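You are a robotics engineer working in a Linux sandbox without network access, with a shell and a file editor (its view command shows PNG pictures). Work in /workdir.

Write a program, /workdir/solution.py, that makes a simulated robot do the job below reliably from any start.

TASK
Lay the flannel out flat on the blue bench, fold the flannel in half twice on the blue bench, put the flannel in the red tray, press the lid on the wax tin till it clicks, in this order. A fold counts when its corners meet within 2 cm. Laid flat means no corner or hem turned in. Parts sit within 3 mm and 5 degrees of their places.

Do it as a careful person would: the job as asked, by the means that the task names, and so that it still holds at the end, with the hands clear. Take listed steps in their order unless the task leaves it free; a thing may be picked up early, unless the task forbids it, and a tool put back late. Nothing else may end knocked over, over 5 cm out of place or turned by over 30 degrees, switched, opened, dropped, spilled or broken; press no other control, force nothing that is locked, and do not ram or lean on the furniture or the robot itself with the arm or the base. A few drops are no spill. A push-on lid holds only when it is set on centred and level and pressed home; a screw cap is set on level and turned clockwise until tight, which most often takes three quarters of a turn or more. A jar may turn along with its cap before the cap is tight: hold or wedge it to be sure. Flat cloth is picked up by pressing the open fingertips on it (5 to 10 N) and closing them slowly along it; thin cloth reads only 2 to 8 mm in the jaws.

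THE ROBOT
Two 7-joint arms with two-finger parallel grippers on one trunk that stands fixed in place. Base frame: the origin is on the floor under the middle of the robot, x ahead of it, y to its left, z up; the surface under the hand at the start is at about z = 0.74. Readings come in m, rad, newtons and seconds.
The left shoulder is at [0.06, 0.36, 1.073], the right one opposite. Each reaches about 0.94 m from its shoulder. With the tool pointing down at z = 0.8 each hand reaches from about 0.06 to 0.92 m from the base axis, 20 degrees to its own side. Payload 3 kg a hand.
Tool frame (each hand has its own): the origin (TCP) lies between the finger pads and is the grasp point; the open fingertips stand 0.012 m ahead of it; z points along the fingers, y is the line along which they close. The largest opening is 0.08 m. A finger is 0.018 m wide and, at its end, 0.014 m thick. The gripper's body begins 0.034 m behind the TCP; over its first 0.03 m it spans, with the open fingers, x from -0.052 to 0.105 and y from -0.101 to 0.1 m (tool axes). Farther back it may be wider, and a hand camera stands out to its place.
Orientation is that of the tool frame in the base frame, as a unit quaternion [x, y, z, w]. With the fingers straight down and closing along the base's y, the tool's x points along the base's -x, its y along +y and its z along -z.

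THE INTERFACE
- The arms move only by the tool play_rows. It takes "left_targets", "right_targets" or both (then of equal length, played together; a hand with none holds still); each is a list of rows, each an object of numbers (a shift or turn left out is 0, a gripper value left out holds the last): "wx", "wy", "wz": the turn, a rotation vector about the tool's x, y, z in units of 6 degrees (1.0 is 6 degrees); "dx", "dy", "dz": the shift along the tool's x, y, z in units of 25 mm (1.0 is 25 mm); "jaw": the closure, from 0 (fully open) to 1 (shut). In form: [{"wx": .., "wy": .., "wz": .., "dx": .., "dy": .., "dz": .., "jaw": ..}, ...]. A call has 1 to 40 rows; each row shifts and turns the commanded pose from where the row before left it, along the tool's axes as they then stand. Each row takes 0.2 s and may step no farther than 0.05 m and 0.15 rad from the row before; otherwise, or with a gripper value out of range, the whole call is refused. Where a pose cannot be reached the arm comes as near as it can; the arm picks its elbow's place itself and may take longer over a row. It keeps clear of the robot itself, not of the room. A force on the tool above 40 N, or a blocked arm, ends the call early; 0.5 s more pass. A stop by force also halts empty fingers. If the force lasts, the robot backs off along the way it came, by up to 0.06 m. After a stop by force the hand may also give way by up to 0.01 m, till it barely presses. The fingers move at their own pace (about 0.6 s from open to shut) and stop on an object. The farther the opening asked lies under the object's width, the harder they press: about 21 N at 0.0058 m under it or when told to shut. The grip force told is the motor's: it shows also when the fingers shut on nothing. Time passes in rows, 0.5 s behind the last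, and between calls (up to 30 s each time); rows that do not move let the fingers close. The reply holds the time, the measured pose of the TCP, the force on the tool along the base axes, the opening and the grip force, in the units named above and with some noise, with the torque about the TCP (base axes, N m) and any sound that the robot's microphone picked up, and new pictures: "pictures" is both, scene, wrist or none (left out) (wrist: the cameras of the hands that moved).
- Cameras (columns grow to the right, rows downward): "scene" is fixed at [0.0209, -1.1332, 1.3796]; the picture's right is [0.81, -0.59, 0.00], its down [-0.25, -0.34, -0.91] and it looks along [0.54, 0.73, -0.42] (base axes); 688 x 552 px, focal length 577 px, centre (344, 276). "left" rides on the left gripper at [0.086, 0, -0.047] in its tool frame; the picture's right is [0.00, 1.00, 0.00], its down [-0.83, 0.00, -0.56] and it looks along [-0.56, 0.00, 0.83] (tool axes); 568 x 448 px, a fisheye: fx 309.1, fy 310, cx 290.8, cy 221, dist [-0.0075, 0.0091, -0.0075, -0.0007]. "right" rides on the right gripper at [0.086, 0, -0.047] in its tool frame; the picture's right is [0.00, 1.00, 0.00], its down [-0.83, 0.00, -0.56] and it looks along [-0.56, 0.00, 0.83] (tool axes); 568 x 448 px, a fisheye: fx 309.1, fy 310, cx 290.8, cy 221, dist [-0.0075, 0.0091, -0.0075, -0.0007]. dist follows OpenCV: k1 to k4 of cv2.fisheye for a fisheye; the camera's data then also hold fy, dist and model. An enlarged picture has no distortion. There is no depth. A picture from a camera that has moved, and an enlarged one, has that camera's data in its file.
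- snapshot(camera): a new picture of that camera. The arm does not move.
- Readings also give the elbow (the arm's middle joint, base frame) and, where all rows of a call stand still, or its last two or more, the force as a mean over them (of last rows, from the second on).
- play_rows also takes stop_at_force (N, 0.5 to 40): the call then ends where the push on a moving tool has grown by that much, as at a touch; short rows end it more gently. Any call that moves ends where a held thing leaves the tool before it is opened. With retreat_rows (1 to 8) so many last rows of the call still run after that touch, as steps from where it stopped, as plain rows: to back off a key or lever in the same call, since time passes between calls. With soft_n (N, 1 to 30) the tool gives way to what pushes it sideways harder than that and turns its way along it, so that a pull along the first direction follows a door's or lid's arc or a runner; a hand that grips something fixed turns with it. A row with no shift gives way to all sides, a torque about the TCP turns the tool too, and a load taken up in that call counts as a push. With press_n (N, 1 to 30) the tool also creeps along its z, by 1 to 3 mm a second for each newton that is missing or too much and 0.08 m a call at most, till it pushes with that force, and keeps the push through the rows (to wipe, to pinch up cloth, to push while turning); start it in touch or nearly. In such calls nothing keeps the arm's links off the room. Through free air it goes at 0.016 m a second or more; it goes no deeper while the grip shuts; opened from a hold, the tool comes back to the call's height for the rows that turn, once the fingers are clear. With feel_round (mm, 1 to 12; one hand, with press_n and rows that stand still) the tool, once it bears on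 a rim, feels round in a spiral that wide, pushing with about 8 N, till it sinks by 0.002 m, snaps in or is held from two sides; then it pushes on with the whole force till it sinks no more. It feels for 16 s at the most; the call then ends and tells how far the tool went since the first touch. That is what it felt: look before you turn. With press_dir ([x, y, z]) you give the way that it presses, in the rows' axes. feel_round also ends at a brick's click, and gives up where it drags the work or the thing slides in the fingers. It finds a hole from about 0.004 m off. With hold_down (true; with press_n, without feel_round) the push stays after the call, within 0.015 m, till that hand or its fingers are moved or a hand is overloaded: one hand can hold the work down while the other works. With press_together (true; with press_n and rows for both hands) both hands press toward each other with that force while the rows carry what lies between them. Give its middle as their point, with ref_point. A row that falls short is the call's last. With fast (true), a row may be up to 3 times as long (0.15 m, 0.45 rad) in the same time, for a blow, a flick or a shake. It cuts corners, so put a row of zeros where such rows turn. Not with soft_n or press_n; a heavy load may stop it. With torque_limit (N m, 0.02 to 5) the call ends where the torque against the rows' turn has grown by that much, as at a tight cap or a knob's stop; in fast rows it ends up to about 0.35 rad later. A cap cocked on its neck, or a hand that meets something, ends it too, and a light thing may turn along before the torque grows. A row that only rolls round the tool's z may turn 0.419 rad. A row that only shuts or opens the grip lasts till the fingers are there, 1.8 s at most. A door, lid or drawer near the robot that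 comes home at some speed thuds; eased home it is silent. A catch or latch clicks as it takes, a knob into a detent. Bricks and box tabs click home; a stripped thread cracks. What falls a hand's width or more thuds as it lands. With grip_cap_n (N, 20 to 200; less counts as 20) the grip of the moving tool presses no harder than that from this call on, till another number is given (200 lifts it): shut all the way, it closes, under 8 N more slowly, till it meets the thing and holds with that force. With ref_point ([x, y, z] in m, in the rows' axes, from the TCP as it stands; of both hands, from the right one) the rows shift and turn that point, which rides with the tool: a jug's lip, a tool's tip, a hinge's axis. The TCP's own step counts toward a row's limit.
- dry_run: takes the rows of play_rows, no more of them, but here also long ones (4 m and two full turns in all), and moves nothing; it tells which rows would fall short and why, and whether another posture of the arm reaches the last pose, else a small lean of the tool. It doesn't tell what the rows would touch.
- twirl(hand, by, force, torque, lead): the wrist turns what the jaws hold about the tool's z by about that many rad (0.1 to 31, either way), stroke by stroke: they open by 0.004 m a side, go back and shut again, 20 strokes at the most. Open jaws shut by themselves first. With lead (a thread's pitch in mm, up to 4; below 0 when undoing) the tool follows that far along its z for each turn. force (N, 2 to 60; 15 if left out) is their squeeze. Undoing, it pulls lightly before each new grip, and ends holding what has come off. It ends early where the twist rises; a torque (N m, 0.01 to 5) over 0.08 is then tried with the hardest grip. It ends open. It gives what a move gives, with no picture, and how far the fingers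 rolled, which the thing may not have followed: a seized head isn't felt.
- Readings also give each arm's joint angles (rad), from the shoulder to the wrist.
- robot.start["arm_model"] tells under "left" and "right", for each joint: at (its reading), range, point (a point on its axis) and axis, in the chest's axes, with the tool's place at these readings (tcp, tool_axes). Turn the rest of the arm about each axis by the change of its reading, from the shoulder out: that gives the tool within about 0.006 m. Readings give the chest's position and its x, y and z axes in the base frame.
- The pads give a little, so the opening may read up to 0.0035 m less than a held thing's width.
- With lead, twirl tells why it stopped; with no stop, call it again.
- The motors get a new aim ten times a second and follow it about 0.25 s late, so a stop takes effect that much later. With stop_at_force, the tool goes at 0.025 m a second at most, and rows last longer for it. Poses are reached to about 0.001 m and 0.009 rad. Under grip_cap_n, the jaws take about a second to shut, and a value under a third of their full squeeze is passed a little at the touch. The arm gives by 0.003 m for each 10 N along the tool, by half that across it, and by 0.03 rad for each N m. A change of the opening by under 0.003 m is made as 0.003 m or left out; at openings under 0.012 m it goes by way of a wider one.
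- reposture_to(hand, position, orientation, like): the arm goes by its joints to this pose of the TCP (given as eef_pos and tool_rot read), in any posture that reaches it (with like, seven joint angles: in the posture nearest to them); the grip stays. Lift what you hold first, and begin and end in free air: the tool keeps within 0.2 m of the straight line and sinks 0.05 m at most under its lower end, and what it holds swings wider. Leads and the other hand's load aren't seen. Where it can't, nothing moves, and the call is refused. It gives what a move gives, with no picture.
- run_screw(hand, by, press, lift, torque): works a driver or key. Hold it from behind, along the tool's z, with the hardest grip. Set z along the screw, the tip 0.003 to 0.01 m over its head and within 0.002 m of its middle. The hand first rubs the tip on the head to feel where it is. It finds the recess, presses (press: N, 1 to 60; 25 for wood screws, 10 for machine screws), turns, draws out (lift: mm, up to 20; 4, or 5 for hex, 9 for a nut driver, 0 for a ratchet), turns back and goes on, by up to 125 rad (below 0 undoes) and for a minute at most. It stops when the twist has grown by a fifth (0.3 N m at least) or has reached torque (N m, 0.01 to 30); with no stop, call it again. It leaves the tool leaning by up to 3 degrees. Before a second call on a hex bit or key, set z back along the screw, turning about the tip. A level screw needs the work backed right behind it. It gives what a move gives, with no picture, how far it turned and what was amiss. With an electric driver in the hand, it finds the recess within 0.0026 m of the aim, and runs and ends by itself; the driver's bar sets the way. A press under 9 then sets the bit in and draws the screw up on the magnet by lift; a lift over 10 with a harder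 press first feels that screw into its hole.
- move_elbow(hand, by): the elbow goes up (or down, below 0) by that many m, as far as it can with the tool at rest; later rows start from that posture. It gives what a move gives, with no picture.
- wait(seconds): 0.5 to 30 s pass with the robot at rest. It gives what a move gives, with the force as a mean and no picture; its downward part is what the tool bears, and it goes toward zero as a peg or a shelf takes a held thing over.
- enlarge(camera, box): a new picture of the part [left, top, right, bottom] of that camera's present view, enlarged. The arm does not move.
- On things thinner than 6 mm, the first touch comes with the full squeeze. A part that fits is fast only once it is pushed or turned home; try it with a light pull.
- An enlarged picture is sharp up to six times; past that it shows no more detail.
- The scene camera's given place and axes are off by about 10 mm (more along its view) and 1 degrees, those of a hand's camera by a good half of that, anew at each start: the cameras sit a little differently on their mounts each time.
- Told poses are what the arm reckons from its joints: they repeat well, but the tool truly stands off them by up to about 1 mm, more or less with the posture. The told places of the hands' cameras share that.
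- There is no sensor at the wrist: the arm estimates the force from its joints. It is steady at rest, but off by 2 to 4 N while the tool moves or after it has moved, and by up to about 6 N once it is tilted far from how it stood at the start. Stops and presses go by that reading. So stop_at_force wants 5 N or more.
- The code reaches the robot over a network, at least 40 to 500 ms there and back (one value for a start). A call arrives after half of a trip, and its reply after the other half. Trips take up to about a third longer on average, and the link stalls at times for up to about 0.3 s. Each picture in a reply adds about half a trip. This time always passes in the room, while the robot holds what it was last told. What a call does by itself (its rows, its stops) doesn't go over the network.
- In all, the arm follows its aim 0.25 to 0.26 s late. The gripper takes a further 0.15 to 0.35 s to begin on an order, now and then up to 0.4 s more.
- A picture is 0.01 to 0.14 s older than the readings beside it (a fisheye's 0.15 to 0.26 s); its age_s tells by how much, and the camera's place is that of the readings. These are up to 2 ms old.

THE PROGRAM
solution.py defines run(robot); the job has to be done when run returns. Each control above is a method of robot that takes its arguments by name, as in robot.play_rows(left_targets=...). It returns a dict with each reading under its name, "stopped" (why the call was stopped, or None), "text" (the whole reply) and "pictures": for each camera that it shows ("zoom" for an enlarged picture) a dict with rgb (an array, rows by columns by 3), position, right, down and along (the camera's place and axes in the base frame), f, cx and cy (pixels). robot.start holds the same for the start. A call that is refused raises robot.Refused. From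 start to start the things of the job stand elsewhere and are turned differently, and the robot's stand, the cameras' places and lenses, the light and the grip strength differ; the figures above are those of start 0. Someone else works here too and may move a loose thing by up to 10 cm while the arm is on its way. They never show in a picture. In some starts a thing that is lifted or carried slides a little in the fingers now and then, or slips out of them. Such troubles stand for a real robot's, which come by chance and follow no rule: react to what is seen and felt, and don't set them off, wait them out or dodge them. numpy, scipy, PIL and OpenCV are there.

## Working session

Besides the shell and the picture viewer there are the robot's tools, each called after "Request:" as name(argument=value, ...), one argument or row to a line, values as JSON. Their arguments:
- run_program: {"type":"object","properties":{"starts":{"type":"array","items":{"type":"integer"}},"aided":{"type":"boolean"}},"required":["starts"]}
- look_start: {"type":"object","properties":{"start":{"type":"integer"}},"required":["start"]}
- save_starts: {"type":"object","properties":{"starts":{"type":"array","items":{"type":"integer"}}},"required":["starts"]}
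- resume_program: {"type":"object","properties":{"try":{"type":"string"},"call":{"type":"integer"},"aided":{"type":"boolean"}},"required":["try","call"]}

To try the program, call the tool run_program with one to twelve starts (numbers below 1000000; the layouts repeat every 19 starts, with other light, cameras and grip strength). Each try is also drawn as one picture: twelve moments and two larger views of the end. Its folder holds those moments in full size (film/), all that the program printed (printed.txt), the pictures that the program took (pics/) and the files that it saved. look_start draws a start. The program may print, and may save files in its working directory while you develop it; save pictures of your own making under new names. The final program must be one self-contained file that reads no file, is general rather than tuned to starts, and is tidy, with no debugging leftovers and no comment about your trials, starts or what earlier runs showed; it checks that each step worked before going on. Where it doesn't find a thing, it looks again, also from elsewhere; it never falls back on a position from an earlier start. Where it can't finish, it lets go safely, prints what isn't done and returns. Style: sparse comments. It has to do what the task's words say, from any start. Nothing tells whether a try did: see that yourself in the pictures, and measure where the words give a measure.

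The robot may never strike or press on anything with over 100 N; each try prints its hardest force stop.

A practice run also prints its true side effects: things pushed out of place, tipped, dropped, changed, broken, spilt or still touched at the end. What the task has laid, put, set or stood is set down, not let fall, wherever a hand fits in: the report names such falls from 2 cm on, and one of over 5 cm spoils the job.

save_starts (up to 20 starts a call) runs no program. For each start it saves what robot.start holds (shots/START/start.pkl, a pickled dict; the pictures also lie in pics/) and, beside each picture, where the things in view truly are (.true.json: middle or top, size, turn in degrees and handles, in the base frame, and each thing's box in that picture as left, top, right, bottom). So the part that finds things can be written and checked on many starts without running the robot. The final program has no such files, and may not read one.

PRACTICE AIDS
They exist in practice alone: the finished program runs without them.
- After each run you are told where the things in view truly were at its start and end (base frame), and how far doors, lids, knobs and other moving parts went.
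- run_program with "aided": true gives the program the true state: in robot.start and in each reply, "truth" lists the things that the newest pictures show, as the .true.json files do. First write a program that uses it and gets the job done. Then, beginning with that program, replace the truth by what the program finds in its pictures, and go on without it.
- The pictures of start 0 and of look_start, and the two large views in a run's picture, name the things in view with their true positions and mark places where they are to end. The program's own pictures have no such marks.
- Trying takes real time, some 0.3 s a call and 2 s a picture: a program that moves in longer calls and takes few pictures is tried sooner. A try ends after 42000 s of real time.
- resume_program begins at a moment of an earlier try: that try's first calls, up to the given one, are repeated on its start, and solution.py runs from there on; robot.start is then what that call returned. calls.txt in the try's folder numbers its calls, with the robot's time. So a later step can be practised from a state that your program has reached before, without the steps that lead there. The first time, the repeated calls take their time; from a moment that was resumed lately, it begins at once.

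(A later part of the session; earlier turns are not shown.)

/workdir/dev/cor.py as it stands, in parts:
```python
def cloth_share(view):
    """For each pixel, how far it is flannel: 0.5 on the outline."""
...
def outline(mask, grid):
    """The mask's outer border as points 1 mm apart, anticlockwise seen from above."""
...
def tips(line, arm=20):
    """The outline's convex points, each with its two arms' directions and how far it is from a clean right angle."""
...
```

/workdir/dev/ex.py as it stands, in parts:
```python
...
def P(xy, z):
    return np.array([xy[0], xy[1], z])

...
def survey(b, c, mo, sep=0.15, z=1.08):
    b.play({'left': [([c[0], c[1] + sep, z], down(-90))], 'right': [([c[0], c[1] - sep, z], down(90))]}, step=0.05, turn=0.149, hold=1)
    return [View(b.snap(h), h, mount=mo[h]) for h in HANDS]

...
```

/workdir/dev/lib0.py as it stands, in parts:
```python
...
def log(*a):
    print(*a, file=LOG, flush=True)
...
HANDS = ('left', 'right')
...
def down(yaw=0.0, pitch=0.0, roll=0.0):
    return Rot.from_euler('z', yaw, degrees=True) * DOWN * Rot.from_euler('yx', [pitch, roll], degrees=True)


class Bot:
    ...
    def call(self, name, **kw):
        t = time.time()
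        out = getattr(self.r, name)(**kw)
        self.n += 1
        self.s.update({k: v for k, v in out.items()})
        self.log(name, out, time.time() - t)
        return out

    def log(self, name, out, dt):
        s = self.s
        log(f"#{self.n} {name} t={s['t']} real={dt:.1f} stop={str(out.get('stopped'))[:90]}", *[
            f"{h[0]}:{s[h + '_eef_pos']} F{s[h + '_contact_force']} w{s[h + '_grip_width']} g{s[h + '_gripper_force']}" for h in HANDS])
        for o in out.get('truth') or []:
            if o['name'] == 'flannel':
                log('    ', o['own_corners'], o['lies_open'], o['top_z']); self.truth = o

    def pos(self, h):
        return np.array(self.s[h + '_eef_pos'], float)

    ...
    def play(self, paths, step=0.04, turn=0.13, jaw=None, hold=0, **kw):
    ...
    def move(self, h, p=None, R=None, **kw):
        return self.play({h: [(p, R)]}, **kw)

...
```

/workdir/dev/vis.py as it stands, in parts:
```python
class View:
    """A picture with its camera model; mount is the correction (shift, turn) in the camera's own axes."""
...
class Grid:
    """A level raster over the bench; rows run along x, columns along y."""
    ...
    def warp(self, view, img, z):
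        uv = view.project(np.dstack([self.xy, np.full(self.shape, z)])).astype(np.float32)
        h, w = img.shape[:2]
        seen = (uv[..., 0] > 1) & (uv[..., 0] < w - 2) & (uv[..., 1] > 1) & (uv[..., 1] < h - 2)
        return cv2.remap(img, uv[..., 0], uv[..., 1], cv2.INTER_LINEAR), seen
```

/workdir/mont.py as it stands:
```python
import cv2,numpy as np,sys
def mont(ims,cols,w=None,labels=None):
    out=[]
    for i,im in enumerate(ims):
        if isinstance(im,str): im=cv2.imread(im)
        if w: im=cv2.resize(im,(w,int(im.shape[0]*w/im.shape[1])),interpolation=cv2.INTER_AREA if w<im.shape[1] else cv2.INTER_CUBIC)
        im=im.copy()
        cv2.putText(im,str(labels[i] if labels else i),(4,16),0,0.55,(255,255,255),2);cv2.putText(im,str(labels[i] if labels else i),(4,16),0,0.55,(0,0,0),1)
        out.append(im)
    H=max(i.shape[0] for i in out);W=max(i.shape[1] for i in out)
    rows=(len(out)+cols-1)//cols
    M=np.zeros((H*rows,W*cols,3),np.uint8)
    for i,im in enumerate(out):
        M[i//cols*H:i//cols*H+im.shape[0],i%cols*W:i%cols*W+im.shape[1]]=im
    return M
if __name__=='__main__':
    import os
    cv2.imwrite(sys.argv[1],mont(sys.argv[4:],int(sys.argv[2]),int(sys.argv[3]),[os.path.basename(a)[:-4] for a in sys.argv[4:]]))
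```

View /workdir/tmp/m.png

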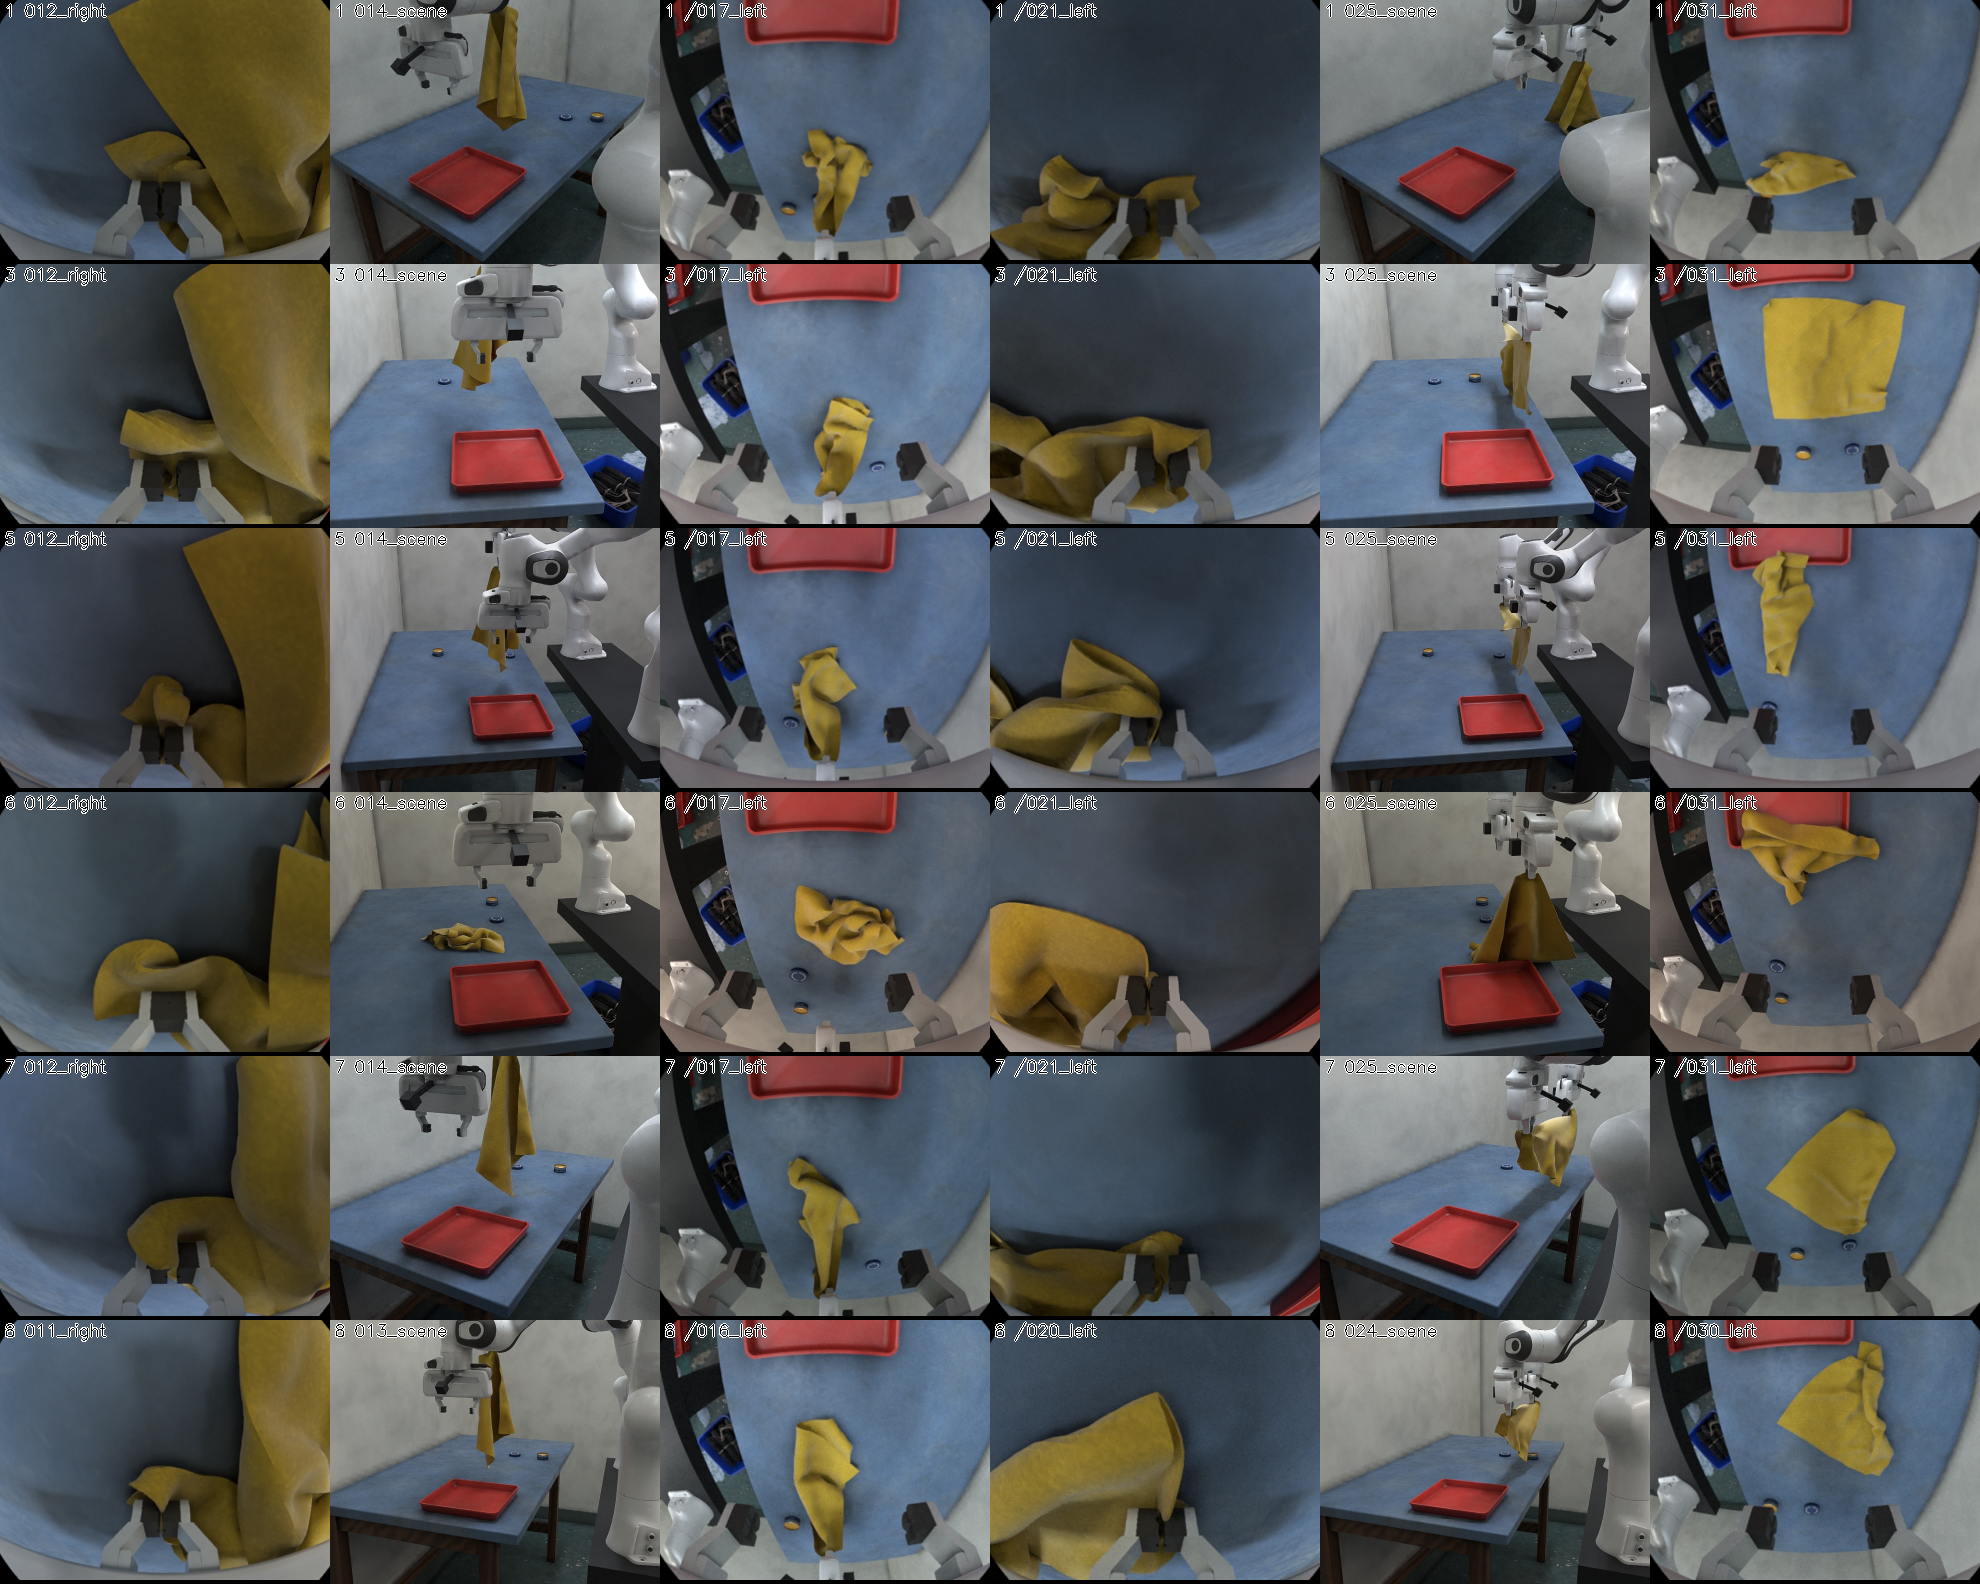

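```bash
cd /workdir/dev && cat > tv.py <<'E'
import os; os.chdir('/workdir/tmp')
for f in ('lib0','vis','col','cor'): exec(open('../dev/'+f+'.py').read())
import sys,json,glob
sys.path.insert(0,'..'); from mont import mont
def load(png,mo,hand):
    d=json.load(open(png[:-4]+'.json')); d['rgb']=cv2.imread(png)[...,::-1]
    return View(d,hand,mount=mo[hand] if mo else None)
if __name__=='__main__':
    ims=[]
    for s in (3,7,8):
        r=f'../runs/004_start{s}'
        mo,z=pickle.load(open(r+'/cal.pkl','rb'))
        v=load(sorted(glob.glob(r+'/pics/*left.png'))[-1],mo,'left')
        g=Grid([0.38,-0.42],[0.92,0.16],0.001)
        ims.append(g.warp(v,v.rgb,z+0.002)[0][...,::-1])
        print(s,repr(mo),z)
        for t in tips(outline(g.warp(v,cloth_share(v),z+0.002)[0]>0.5,g)): print(t['p'],t['angle'])
    cv2.imwrite('m.png',mont(ims,3))
E
python3 tv.py; cat ../runs/004_start3/calls.txt | tail -3
```

```text
3 {'left': array([ 0.0004,  0.0032, -0.0024, -0.0052, -0.0079,  0.0104]), 'right': array([ 0.0017,  0.0004,  0.0055,  0.0031, -0.0134,  0.0047])} 0.7413670079282003
[ 0.5233 -0.31  ] 91.31213377759222
[ 0.8494 -0.2802] 109.60442986439317
[ 0.8459 -0.2233] 136.05501252730693
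[0.853  0.0125] 91.23370987733176
[0.54   0.0026] 123.60794048360074
7 {'left': array([-0.0001, -0.0037,  0.0051,  0.0002, -0.0097,  0.0003]), 'right': array([-0.0014,  0.0034,  0.0048, -0.0001,  0.0074, -0.0004])} 0.7392449332592221
[ 0.642  -0.3648] 124.75382377106966
[0.6508 0.0253] 131.96587074002773
[ 0.4124 -0.1744] 89.01390649104708
8 {'left': array([0.0001, 0.006 , 0.0068, 0.0042, 0.0012, 0.0024]), 'right': array([ 0.0043,  0.0043, -0.0113, -0.0052,  0.0023,  0.0038])} 0.741807485222432
[ 0.7925 -0.2491] 84.92864054231215
[0.7389 0.1066] 113.82938103584601
[0.6955 0.1132] 90.30565366596404
[ 0.511  -0.0763] 89.56080222089992
24 69.1 s play_rows
25 69.4 s snapshot
26 69.8 s snapshot
```

View /workdir/tmp/m.png

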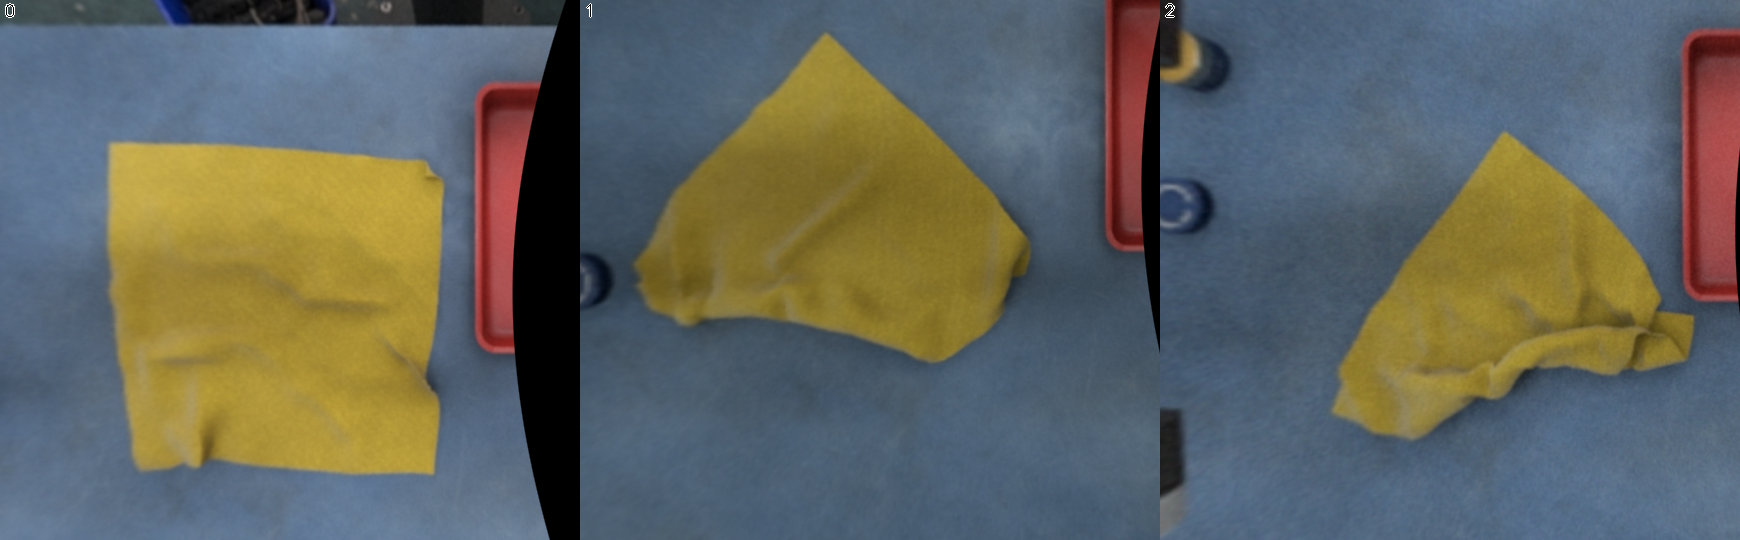

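```bash
cd /workdir/dev && cat >> ex.py <<'E'

def xshut(b, hands, widths, force=7, pics='wrist', settle=2):
    rows = [dict(jaw=1 - widths[0] / 0.08, dx=0.004 * (-1) ** i) for i in range(settle)]
    rows += [dict(jaw=1 - w / 0.08, dx=0.004 * (-1) ** i) for i, w in enumerate(widths[1:])] + [dict(jaw=1)]
    return b.call('play_rows', **{h + '_targets': rows for h in hands}, press_n=force, pictures=pics)
E
cat > e4.py <<'E'
def run(robot):
    b = Bot(robot)
    def test(name, spots, widths, lift=(0.0, 0.0, 0.04)):
        log('TEST', name)
        j = {h: 1 - widths[0] / 0.08 for h in spots}
        b.play({h: [(P(p, 0.80), R), (P(p, 0.759), R)] for h, (p, R) in spots.items()}, jaw=j, step=0.05, turn=0.149, pictures='wrist')
        xshut(b, spots, widths)
        b.play({h: [(P(p, 0.754) + lift, R)] for h, (p, R) in spots.items()}, pictures='wrist', step=0.03)
        b.play({h: [(P(p, 0.756), R)] for h, (p, R) in spots.items()}, step=0.03)
        b.call('play_rows', **{h + '_targets': [dict(jaw=j[h])] for h in spots}, pictures='wrist')
        b.play({h: [(P(p, 0.80), R)] for h, (p, R) in spots.items()}, pictures='wrist')
    near = lambda y: 0.5233 + (y + 0.31) * 0.052
    test('edge flat / edge tilt', {'right': ([near(-0.29) + 0.012, -0.29], down(90)), 'left': ([near(-0.06) + 0.012, -0.06], down(-90, 0, 5))}, [0.04, 0.032, 0.024, 0.016])
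    test('fast edge / half on', {'right': ([near(-0.24) + 0.008, -0.24], down(90)), 'left': ([near(-0.04) + 0.022, -0.04], down(-90))}, [0.04])
    test('ridge', {'right': ([0.66, -0.289], down(90)), 'left': ([0.66, 0.0], down(-90))}, [0.04, 0.032, 0.024, 0.016], lift=(0, 0, 0.06))
E
cat lib0.py vis.py col.py cor.py ex.py e4.py > ../solution.py
```

```text
(no output)
```

Request:
resume_program(
  try="004_start3",
  call=26,
  aided=true,
)

```text
start 3: the program ran to its end; ended at 111 s after 18 calls; force stops 2, the hardest at 44 N; side effects: none; picture: runs/005_start3/film.png
truly, at the start (base frame, m): flannel middle [0.6, -0.114, 0.759], its own corners [[0.605, -0.126, 0.743], [0.656, -0.209, 0.741], [0.565, -0.215, 0.741], [0.559, -0.031, 0.741]], 27% lying open; blue bench top [0.748, -0.25, 0.74], turned -90.0 degrees; red tray top [0.6, 0.18, 0.744], turned -90.0 degrees; wax tin middle [0.599, -0.466, 0.753], turned -139.0 degrees; wax tin lid middle [0.77, -0.459, 0.746], turned 63.0 degrees; red tray middle [0.6, 0.18, 0.755], turned -90.0 degrees
truly, at the end (base frame, m): flannel middle [0.657, -0.144, 0.744], its own corners [[0.526, -0.304, 0.741], [0.779, -0.31, 0.741], [0.788, 0.018, 0.742], [0.54, 0.008, 0.755]], 76% lying open; blue bench top [0.748, -0.25, 0.74], turned -90.0 degrees; red tray top [0.6, 0.18, 0.744], turned -90.0 degrees; wax tin lid middle [0.77, -0.459, 0.746], turned 63.0 degrees; red tray middle [0.6, 0.18, 0.755], turned -90.0 degrees
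```

```bash
cd /workdir; R=$(ls -d runs/005*); grep -v '^ ' $R/log.txt | cut -c1-190; python3 - <<E
from mont import *
import glob
f=sorted(glob.glob('$R/pics/*.png'))
L=[x for x in f if 'left' in x][-15:]; R=[x for x in f if 'right' in x][-15:]
o=[]
for i in range(3): o+=R[5*i:5*i+5]+L[5*i:5*i+5]
cv2.imwrite('tmp/m.png',mont([cv2.imread(x)[170:,90:490] for x in o],5,380,[x[-13:-4] for x in o]))
E
```

```text
TEST edge flat / edge tilt
#1 play_rows t=72.3 real=6.6 stop=None l:[0.5479, -0.0603, 0.7593] F[1.3, -1.6, -0.8] w0.0405 g0.0 r:[0.5371, -0.29, 0.7592] F[0.0, 1.6, -0.1] w0.0396 g0.0
#2 play_rows t=76.5 real=21.7 stop=None l:[0.5486, -0.0599, 0.7548] F[1.9, 0.0, 7.0] w0.0 g18.9 r:[0.5381, -0.2904, 0.7537] F[0.2, 0.6, 7.0] w0.0025 g24.2
#3 play_rows t=78.2 real=10.6 stop=None l:[0.5467, -0.0599, 0.7893] F[0.9, -1.4, -1.6] w0.0 g18.8 r:[0.5352, -0.2903, 0.791] F[0.1, -0.3, -1.1] w0.0025 g23.9
#4 play_rows t=79.6 real=8.2 stop=None l:[0.5488, -0.0605, 0.7558] F[0.3, -0.6, -0.7] w0.0 g18.7 r:[0.5367, -0.2902, 0.756] F[-1.0, 0.1, -0.9] w0.0025 g23.6
#5 play_rows t=81.0 real=8.8 stop=None l:[0.5487, -0.0604, 0.7567] F[-1.0, -1.9, 0.8] w0.0398 g0.0 r:[0.5366, -0.2902, 0.7562] F[-1.2, 0.1, -0.9] w0.0405 g0.0
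#6 play_rows t=82.4 real=9.2 stop=None l:[0.5482, -0.0595, 0.7984] F[0.8, -0.9, -2.6] w0.04 g0.0 r:[0.5361, -0.2904, 0.7991] F[-1.3, 1.6, -0.9] w0.0405 g0.0
TEST fast edge / half on
#7 play_rows t=84.3 real=7.2 stop=None l:[0.5599, -0.0401, 0.7598] F[-0.3, -1.6, -1.8] w0.04 g0.0 r:[0.5346, -0.2391, 0.7592] F[-0.5, 0.0, -1.6] w0.0405 g0.1
#8 play_rows t=86.5 real=13.2 stop=None l:[0.5596, -0.0411, 0.7541] F[-2.0, -0.3, 7.7] w0.0022 g24.2 r:[0.5346, -0.2393, 0.7537] F[-1.9, 1.1, 6.9] w0.0083 g24.2
#9 play_rows t=88.1 real=12.3 stop=None l:[0.5592, -0.0385, 0.7908] F[0.5, -0.3, -2.9] w0.0022 g23.9 r:[0.5346, -0.2396, 0.7915] F[-0.4, 0.2, -0.3] w0.0021 g24.0
#10 play_rows t=89.6 real=9.3 stop=None l:[0.5593, -0.0406, 0.7559] F[1.1, -0.8, -0.5] w0.0022 g24.0 r:[0.536, -0.24, 0.7588] F[1.0, -0.5, 7.2] w0.0021 g23.9
#11 play_rows t=96.2 real=35.3 stop=None l:[0.5593, -0.0405, 0.7558] F[1.4, -0.7, -1.1] w0.0404 g0.0 r:[0.5362, -0.2401, 0.7596] F[0.3, 0.3, -0.2] w0.04 g0.1
#12 play_rows t=97.7 real=10.7 stop=None l:[0.5593, -0.0399, 0.7994] F[0.2, -1.4, -1.9] w0.0404 g0.0 r:[0.5338, -0.2405, 0.7959] F[-1.1, 0.1, -0.3] w0.04 g0.2
TEST ridge
#13 play_rows t=99.7 real=7.3 stop=None l:[0.6613, -0.0002, 0.7598] F[-0.3, -0.5, -1.2] w0.0404 g0.0 r:[0.661, -0.2888, 0.7597] F[-0.4, 0.4, 0.7] w0.04 g0.0
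#14 play_rows t=104.1 real=28.7 stop=None l:[0.6611, -0.0007, 0.7545] F[-0.7, -3.0, 6.0] w0.0021 g24.3 r:[0.6614, -0.2882, 0.7537] F[-0.7, 0.6, 7.3] w0.0025 g24.5
#15 play_rows t=105.8 real=16.5 stop=None l:[0.6587, 0.0003, 0.8094] F[0.8, 0.0, -0.4] w0.0021 g24.0 r:[0.6594, -0.2896, 0.8116] F[-0.3, 1.1, 0.4] w0.0025 g24.3
#16 play_rows t=107.4 real=12.1 stop=None l:[0.6613, 0.0002, 0.7566] F[0.7, -1.1, 0.5] w0.0021 g24.1 r:[0.6604, -0.2894, 0.7558] F[0.6, 1.6, 1.6] w0.0025 g23.9
#17 play_rows t=108.9 real=13.9 stop=None l:[0.6612, 0.0004, 0.7565] F[0.4, -0.8, -0.1] w0.04 g0.0 r:[0.6601, -0.2893, 0.756] F[0.0, 1.6, 0.1] w0.0394 g0.0
#18 play_rows t=110.4 real=10.1 stop=None l:[0.6595, 0.0003, 0.7992] F[-0.6, -1.7, 0.0] w0.04 g0.1 r:[0.6597, -0.2891, 0.7994] F[0.4, 0.0, -1.6] w0.0394 g0.0
```

View /workdir/tmp/m.png

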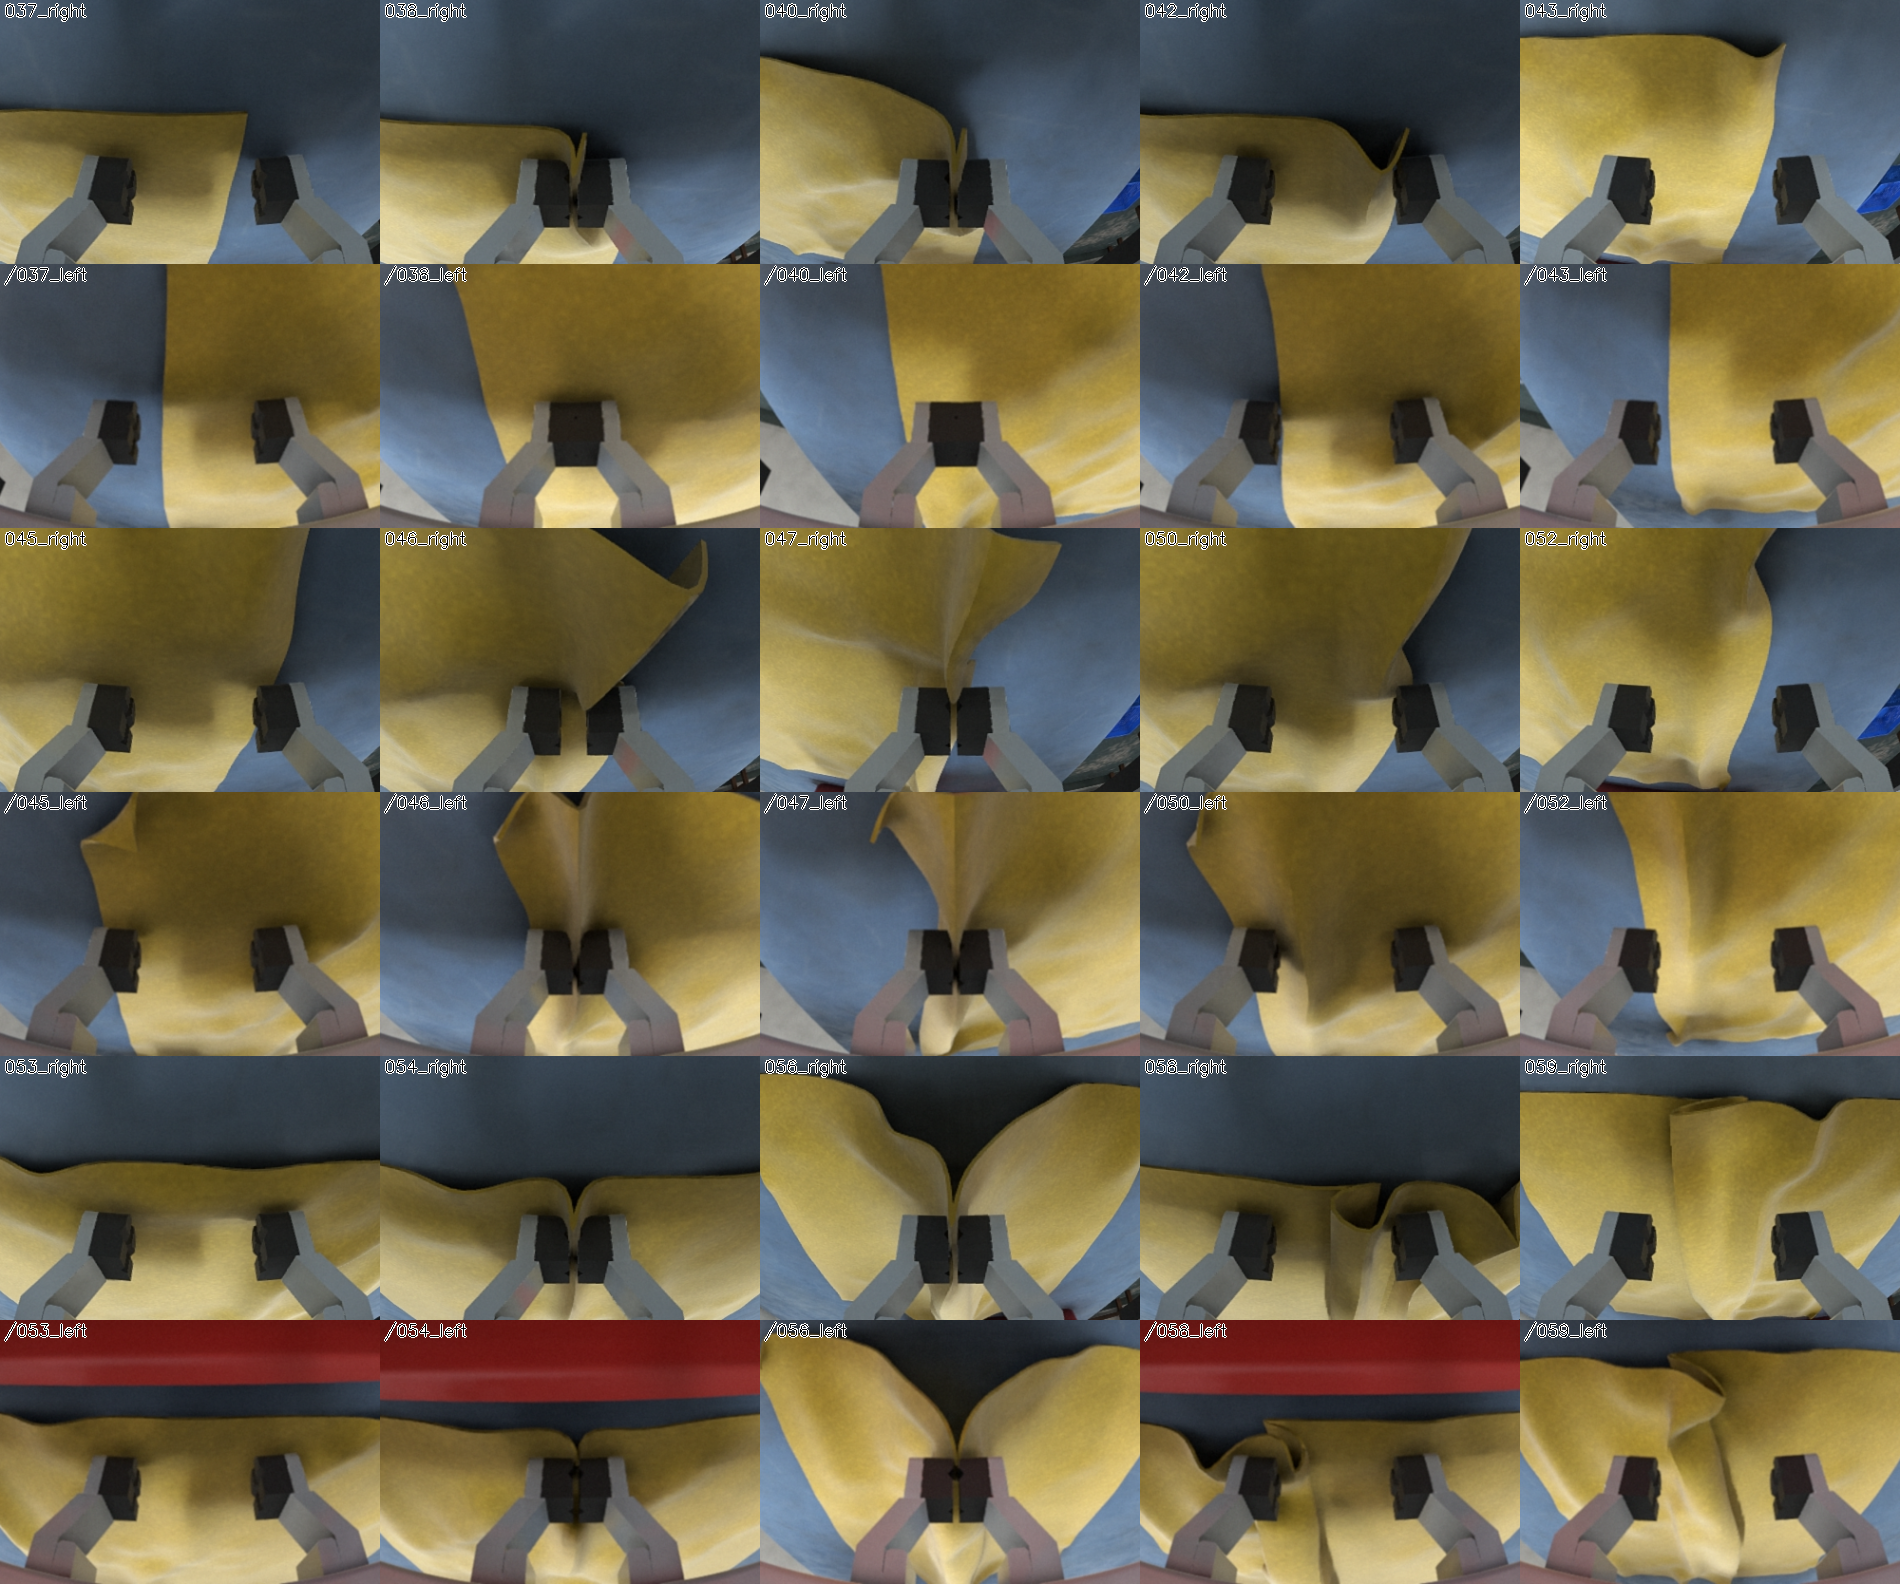

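```bash
cd /workdir/dev && cat >> ex.py <<'E'

def pair(c, phi, s, z, mode):
    u = np.array([-np.sin(np.radians(phi)), np.cos(np.radians(phi))])
    return {'left': (P(np.array(c[:2]) + s * u, z), down(phi - mode)), 'right': (P(np.array(c[:2]) - s * u, z), down(phi + mode))}

def go2(b, ws, **kw):
    return b.play({h: [w[h] for w in ws] for h in HANDS}, **kw)

def span(l, r):
    d = np.array(l[:2]) - r[:2]
    return (np.array(l[:2]) + r[:2]) / 2, np.degrees(np.arctan2(-d[0], d[1])), np.linalg.norm(d) / 2

def own(b):
    return np.array(b.truth['own_corners'])[:, :2]

def xopen(b, w, press=0):
    if press:
        rows = [dict(dx=0.004 * (-1) ** i) for i in range(2)] + [dict(jaw=1 - v / 0.08, dx=0.004 * (-1) ** i) for i, v in enumerate(np.linspace(0.014, w, 4))] + [dict(dx=0.004)] * 2
        return b.call('play_rows', left_targets=rows, right_targets=rows, press_n=press, pictures='wrist')
    return b.call('play_rows', **{h + '_targets': [dict(jaw=1 - w / 0.08)] for h in HANDS}, pictures='wrist')
E
cat > e5.py <<'E'
def run(robot):
    b = Bot(robot)
    mo = {h: None for h in HANDS}
    W = [0.036, 0.028, 0.02, 0.013]
    J = {h: 1 - W[0] / 0.08 for h in HANDS}
    F = dict(step=0.05, turn=0.149)
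    c, phi, s = span([0.853 - 0.012, 0.0125 - 0.022], [0.849 - 0.012, -0.280 + 0.022])
    go2(b, [pair(c, phi, s, 0.82, 0), pair(c, phi, s, 0.759, 0)], jaw=J, pictures='wrist', **F)
    xshut(b, HANDS, W)
    y = -0.17
    go2(b, [pair([0.62, y], 0, s, 1.0, 0), pair([0.38, y], 0, s, 1.10, 0)], pictures='both', **F)
    b.move('left', b.pos('left') + [0, 0.07, 0], step=0.004, stop_at_force=6)
    c, phi, s = span(b.pos('left'), b.pos('right'))
    s -= 0.004
    log('SPAN', s * 2)
    go2(b, [pair([0.38, y], 0, s, 1.10, 0), pair([0.47, y], 0, s, 1.035, 0), pair([0.77, y], 0, s, 0.765, 0), pair([0.785, y], 0, s, 0.757, 0)], step=0.03, pictures='both')
    xopen(b, 0.04, press=4)
    b.play({h: [(b.pos(h) + [0, 0, 0.05], None)] for h in HANDS}, pictures='wrist')
    survey(b, [0.62, y], mo)
    log('FLAT', b.n)
    o = own(b)
    o = o[np.argsort(o[:, 1])]
    c, phi, s = span(o[2:].mean(0), o[:2].mean(0))
    s -= 0.013
    go2(b, [pair(c, phi, s, 0.80, 90), pair(c, phi, s, 0.759, 90)], jaw=J, pictures='wrist', **F)
    xshut(b, HANDS, W)
    s -= 0.002
    go2(b, [pair(c, phi, s, 0.95, 90)] + [pair([0.60, -0.06], a, s, 0.95, 90) for a in (10, 20, 30, 40, 50, 60, 70, 80)], step=0.04, hold=4, pictures='both')
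    n = -np.array([np.cos(np.radians(80)), np.sin(np.radians(80))])
    c = np.array([0.60, -0.06])
    go2(b, [pair(c + n * d, 80, s, z, 90) for d, z in ((0.02, 0.91), (0.07, 0.87), (0.2, 0.765), (0.21, 0.76))], step=0.02, pictures='both')
    xopen(b, 0.04)
    b.play({h: [(b.pos(h) + [0, 0, 0.15], None)] for h in HANDS}, pictures='wrist')
    go2(b, [pair([0.58, -0.19], a, 0.15, 1.0, 90) for a in (60, 40, 20)], **F)
    survey(b, [0.58, -0.19], mo)
    log('FOLD1', b.n)
E
cat lib0.py vis.py col.py cor.py ex.py e5.py > ../solution.py
cat > show.py <<'E'
import sys,glob,cv2,os
sys.path.insert(0,'/workdir'); from mont import mont
r=sys.argv[1]; first=int(sys.argv[2]); cols=int(sys.argv[3]); w=int(sys.argv[4])
last=int(sys.argv[5]) if len(sys.argv)>5 else 9999
f=[x for x in sorted(glob.glob(f'/workdir/runs/{r}*/pics/*.png')) if first<=int(os.path.basename(x)[:3])<=last]
cv2.imwrite('/workdir/tmp/m.png',mont(f,cols,w,[os.path.basename(x)[:-4] for x in f]))
E
```

```text
(no output)
```

Request:
resume_program(
  try="004_start3",
  call=26,
  aided=true,
)

```text
start 3: the program ran to its end; ended at 130 s after 20 calls; force stops 0; side effects: none; picture: runs/006_start3/film.png
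truly, at the start (base frame, m): flannel middle [0.6, -0.114, 0.759], its own corners [[0.605, -0.126, 0.743], [0.656, -0.209, 0.741], [0.565, -0.215, 0.741], [0.559, -0.031, 0.741]], 27% lying open; blue bench top [0.748, -0.25, 0.74], turned -90.0 degrees; red tray top [0.6, 0.18, 0.744], turned -90.0 degrees; wax tin middle [0.599, -0.466, 0.753], turned -139.0 degrees; wax tin lid middle [0.77, -0.459, 0.746], turned 63.0 degrees; red tray middle [0.6, 0.18, 0.755], turned -90.0 degrees
truly, at the end (base frame, m): flannel middle [0.577, -0.195, 0.744], its own corners [[0.753, -0.152, 0.741], [0.746, -0.147, 0.741], [0.433, -0.081, 0.742], [0.485, -0.119, 0.741]], 49% lying open; blue bench top [0.748, -0.25, 0.74], turned -90.0 degrees; red tray top [0.6, 0.18, 0.744], turned -90.0 degrees; wax tin middle [0.599, -0.466, 0.753], turned -139.0 degrees; wax tin lid middle [0.77, -0.459, 0.746], turned 63.0 degrees; red tray middle [0.6, 0.18, 0.755], turned -90.0 degrees
```

```bash
cd /workdir; R=$(ls -d runs/006*); cut -c1-200 $R/log.txt | uniq; python3 dev/show.py 006 34 6 320
```

```text
#1 play_rows t=72.3 real=5.8 stop=None l:[0.7711, -0.0191, 0.9191] F[1.3, -1.3, -0.9] w0.0364 g0.1 r:[0.7734, -0.2865, 0.9151] F[-0.7, 1.7, -1.0] w0.0355 g0.1
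     [[0.521, -0.311, 0.741], [0.849, -0.279, 0.741], [0.852, 0.013, 0.742], [0.558, 0.006, 0.754]] 0.91 0.761
#2 play_rows t=75.5 real=7.4 stop=None l:[0.7708, -0.0192, 0.9006] F[-1.0, 1.0, -1.2] w0.0 g16.7 r:[0.7732, -0.287, 0.8977] F[-1.7, 1.5, -0.2] w0.0 g18.6
     [[0.521, -0.311, 0.741], [0.849, -0.279, 0.741], [0.852, 0.013, 0.742], [0.558, 0.006, 0.754]] 0.91 0.761
#3 play_rows t=79.7 real=7.3 stop=None l:[0.3806, -0.0448, 1.0993] F[0.2, 0.2, -0.2] w0.0 g16.7 r:[0.3787, -0.2954, 1.0983] F[-0.1, -0.4, 0.4] w0.0 g19.0
     [[0.521, -0.311, 0.741], [0.849, -0.279, 0.741], [0.852, 0.013, 0.742], [0.558, 0.006, 0.754]] 0.91 0.761
#4 play_rows t=85.2 real=6.7 stop=None l:[0.3792, 0.0248, 1.0993] F[-0.9, -1.4, -1.0] w0.0 g16.6 r:[0.3787, -0.2954, 1.0983] F[0.0, -0.4, -0.3] w0.0 g18.5
     [[0.521, -0.311, 0.741], [0.849, -0.279, 0.741], [0.852, 0.013, 0.742], [0.558, 0.006, 0.754]] 0.91 0.761
SPAN 0.3122003903807739
#5 play_rows t=90.4 real=10.6 stop=None l:[0.7685, -0.0126, 0.7655] F[0.5, -0.6, -1.1] w0.0 g16.8 r:[0.7837, -0.3272, 0.7561] F[-1.5, 1.0, 0.5] w0.0 g18.2
     [[0.521, -0.311, 0.741], [0.849, -0.279, 0.741], [0.852, 0.013, 0.742], [0.558, 0.006, 0.754]] 0.91 0.761
#6 play_rows t=92.8 real=8.3 stop=None l:[0.7676, -0.0122, 0.7581] F[1.5, -1.9, -0.3] w0.0229 g0.0 r:[0.7848, -0.3289, 0.752] F[-1.0, -1.8, 3.7] w0.0221 g0.0
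     [[0.521, -0.311, 0.741], [0.849, -0.279, 0.741], [0.853, 0.014, 0.742], [0.556, 0.006, 0.754]] 0.91 0.759
#7 play_rows t=94.2 real=6.6 stop=None l:[0.7679, -0.0125, 0.8068] F[0.4, -0.7, -3.0] w0.0229 g0.2 r:[0.7845, -0.3271, 0.7998] F[-0.2, 0.0, -0.6] w0.0226 g0.1
     [[0.521, -0.311, 0.741], [0.849, -0.279, 0.741], [0.853, 0.014, 0.742], [0.556, 0.006, 0.754]] 0.91 0.759
#8 play_rows t=97.8 real=4.6 stop=None l:[0.6206, -0.02, 1.0806] F[0.2, -1.5, -1.5] w0.0229 g0.1 r:[0.619, -0.3202, 1.08] F[-1.0, -0.2, -0.2] w0.0226 g0.1
     [[0.521, -0.311, 0.741], [0.849, -0.279, 0.741], [0.853, 0.014, 0.742], [0.556, 0.006, 0.754]] 0.91 0.759
#9 snapshot t=97.8 real=1.8 stop=None l:[0.6206, -0.02, 1.0806] F[0.2, -1.5, -1.5] w0.0229 g0.1 r:[0.619, -0.3202, 1.08] F[-1.0, -0.2, -0.2] w0.0226 g0.1
     [[0.521, -0.311, 0.741], [0.849, -0.279, 0.741], [0.853, 0.014, 0.742], [0.556, 0.006, 0.754]] 0.91 0.759
#10 snapshot t=97.8 real=1.7 stop=None l:[0.6206, -0.02, 1.0806] F[0.2, -1.5, -1.5] w0.0229 g0.1 r:[0.619, -0.3202, 1.08] F[-1.0, -0.2, -0.2] w0.0226 g0.1
     [[0.521, -0.311, 0.741], [0.849, -0.279, 0.741], [0.853, 0.014, 0.742], [0.556, 0.006, 0.754]] 0.91 0.759
FLAT 10
#11 play_rows t=101.0 real=6.5 stop=None l:[0.7034, -0.0016, 0.7589] F[0.2, -2.0, -1.7] w0.036 g0.0 r:[0.6867, -0.2821, 0.7588] F[-0.3, -0.4, 0.3] w0.0355 g0.1
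     [[0.521, -0.311, 0.741], [0.849, -0.279, 0.741], [0.853, 0.014, 0.742], [0.555, 0.006, 0.754]] 0.92 0.759
#12 play_rows t=109.0 real=58.1 stop=None l:[0.7048, -0.0027, 0.7544] F[1.0, -1.0, 7.0] w0.0034 g2.9 r:[0.6879, -0.2821, 0.7538] F[-0.8, 0.6, 7.3] w0.003 g5.6
     [[0.536, -0.308, 0.741], [0.835, -0.303, 0.741], [0.847, 0.018, 0.742], [0.571, 0.009, 0.754]] 0.87 0.761
#13 play_rows t=115.5 real=64.7 stop=None l:[0.4625, -0.0344, 0.9456] F[0.1, -1.9, 0.3] w0.0021 g24.0 r:[0.7348, -0.0851, 0.9465] F[0.0, 1.3, -0.4] w0.0029 g5.5
     [[0.764, -0.093, 0.782], [0.751, -0.089, 0.783], [0.439, -0.012, 0.788], [0.474, -0.038, 0.797]] 0.1 0.948
#14 play_rows t=120.1 real=50.3 stop=None l:[0.4288, -0.2418, 0.7587] F[2.3, -1.2, -0.4] w0.0021 g24.1 r:[0.699, -0.2906, 0.7603] F[-2.1, 0.3, 0.8] w0.003 g5.5
     [[0.753, -0.152, 0.741], [0.746, -0.147, 0.741], [0.423, -0.091, 0.742], [0.479, -0.124, 0.741]] 0.48 0.763
#15 play_rows t=121.9 real=31.1 stop=None l:[0.4285, -0.2419, 0.7588] F[1.6, -1.7, -0.4] w0.04 g0.0 r:[0.6994, -0.2908, 0.7604] F[-1.8, -0.1, -0.1] w0.04 g0.0
     [[0.753, -0.152, 0.741], [0.746, -0.147, 0.741], [0.433, -0.081, 0.742], [0.485, -0.119, 0.741]] 0.49 0.76
#16 play_rows t=123.7 real=20.8 stop=None l:[0.4289, -0.242, 0.9087] F[0.8, -0.4, -1.1] w0.04 g0.0 r:[0.6991, -0.2914, 0.9105] F[0.0, 0.5, -1.0] w0.04 g0.1
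     [[0.753, -0.152, 0.741], [0.746, -0.147, 0.741], [0.433, -0.081, 0.742], [0.485, -0.119, 0.741]] 0.49 0.76
#17 play_rows t=126.9 real=6.6 stop=None l:[0.5285, -0.0501, 1.0007] F[-0.4, -1.7, -1.2] w0.04 g0.2 r:[0.632, -0.3309, 0.9994] F[-0.7, 0.8, 0.0] w0.04 g0.0
     [[0.753, -0.152, 0.741], [0.746, -0.147, 0.741], [0.433, -0.081, 0.742], [0.485, -0.119, 0.741]] 0.49 0.76
#18 play_rows t=128.5 real=3.9 stop=None l:[0.5804, -0.0396, 1.0797] F[-0.5, -1.2, -0.5] w0.04 g0.1 r:[0.5802, -0.3391, 1.0805] F[-1.2, 1.8, -0.1] w0.04 g0.0
     [[0.753, -0.152, 0.741], [0.746, -0.147, 0.741], [0.433, -0.081, 0.742], [0.485, -0.119, 0.741]] 0.49 0.76
#19 snapshot t=128.5 real=2.4 stop=None l:[0.5804, -0.0396, 1.0797] F[-0.5, -1.2, -0.5] w0.04 g0.1 r:[0.5802, -0.3391, 1.0805] F[-1.2, 1.8, -0.1] w0.04 g0.0
     [[0.753, -0.152, 0.741], [0.746, -0.147, 0.741], [0.433, -0.081, 0.742], [0.485, -0.119, 0.741]] 0.49 0.76
#20 snapshot t=128.5 real=2.4 stop=None l:[0.5804, -0.0396, 1.0797] F[-0.5, -1.2, -0.5] w0.04 g0.1 r:[0.5802, -0.3391, 1.0805] F[-1.2, 1.8, -0.1] w0.04 g0.0
     [[0.753, -0.152, 0.741], [0.746, -0.147, 0.741], [0.433, -0.081, 0.742], [0.485, -0.119, 0.741]] 0.49 0.76
FOLD1 20
```

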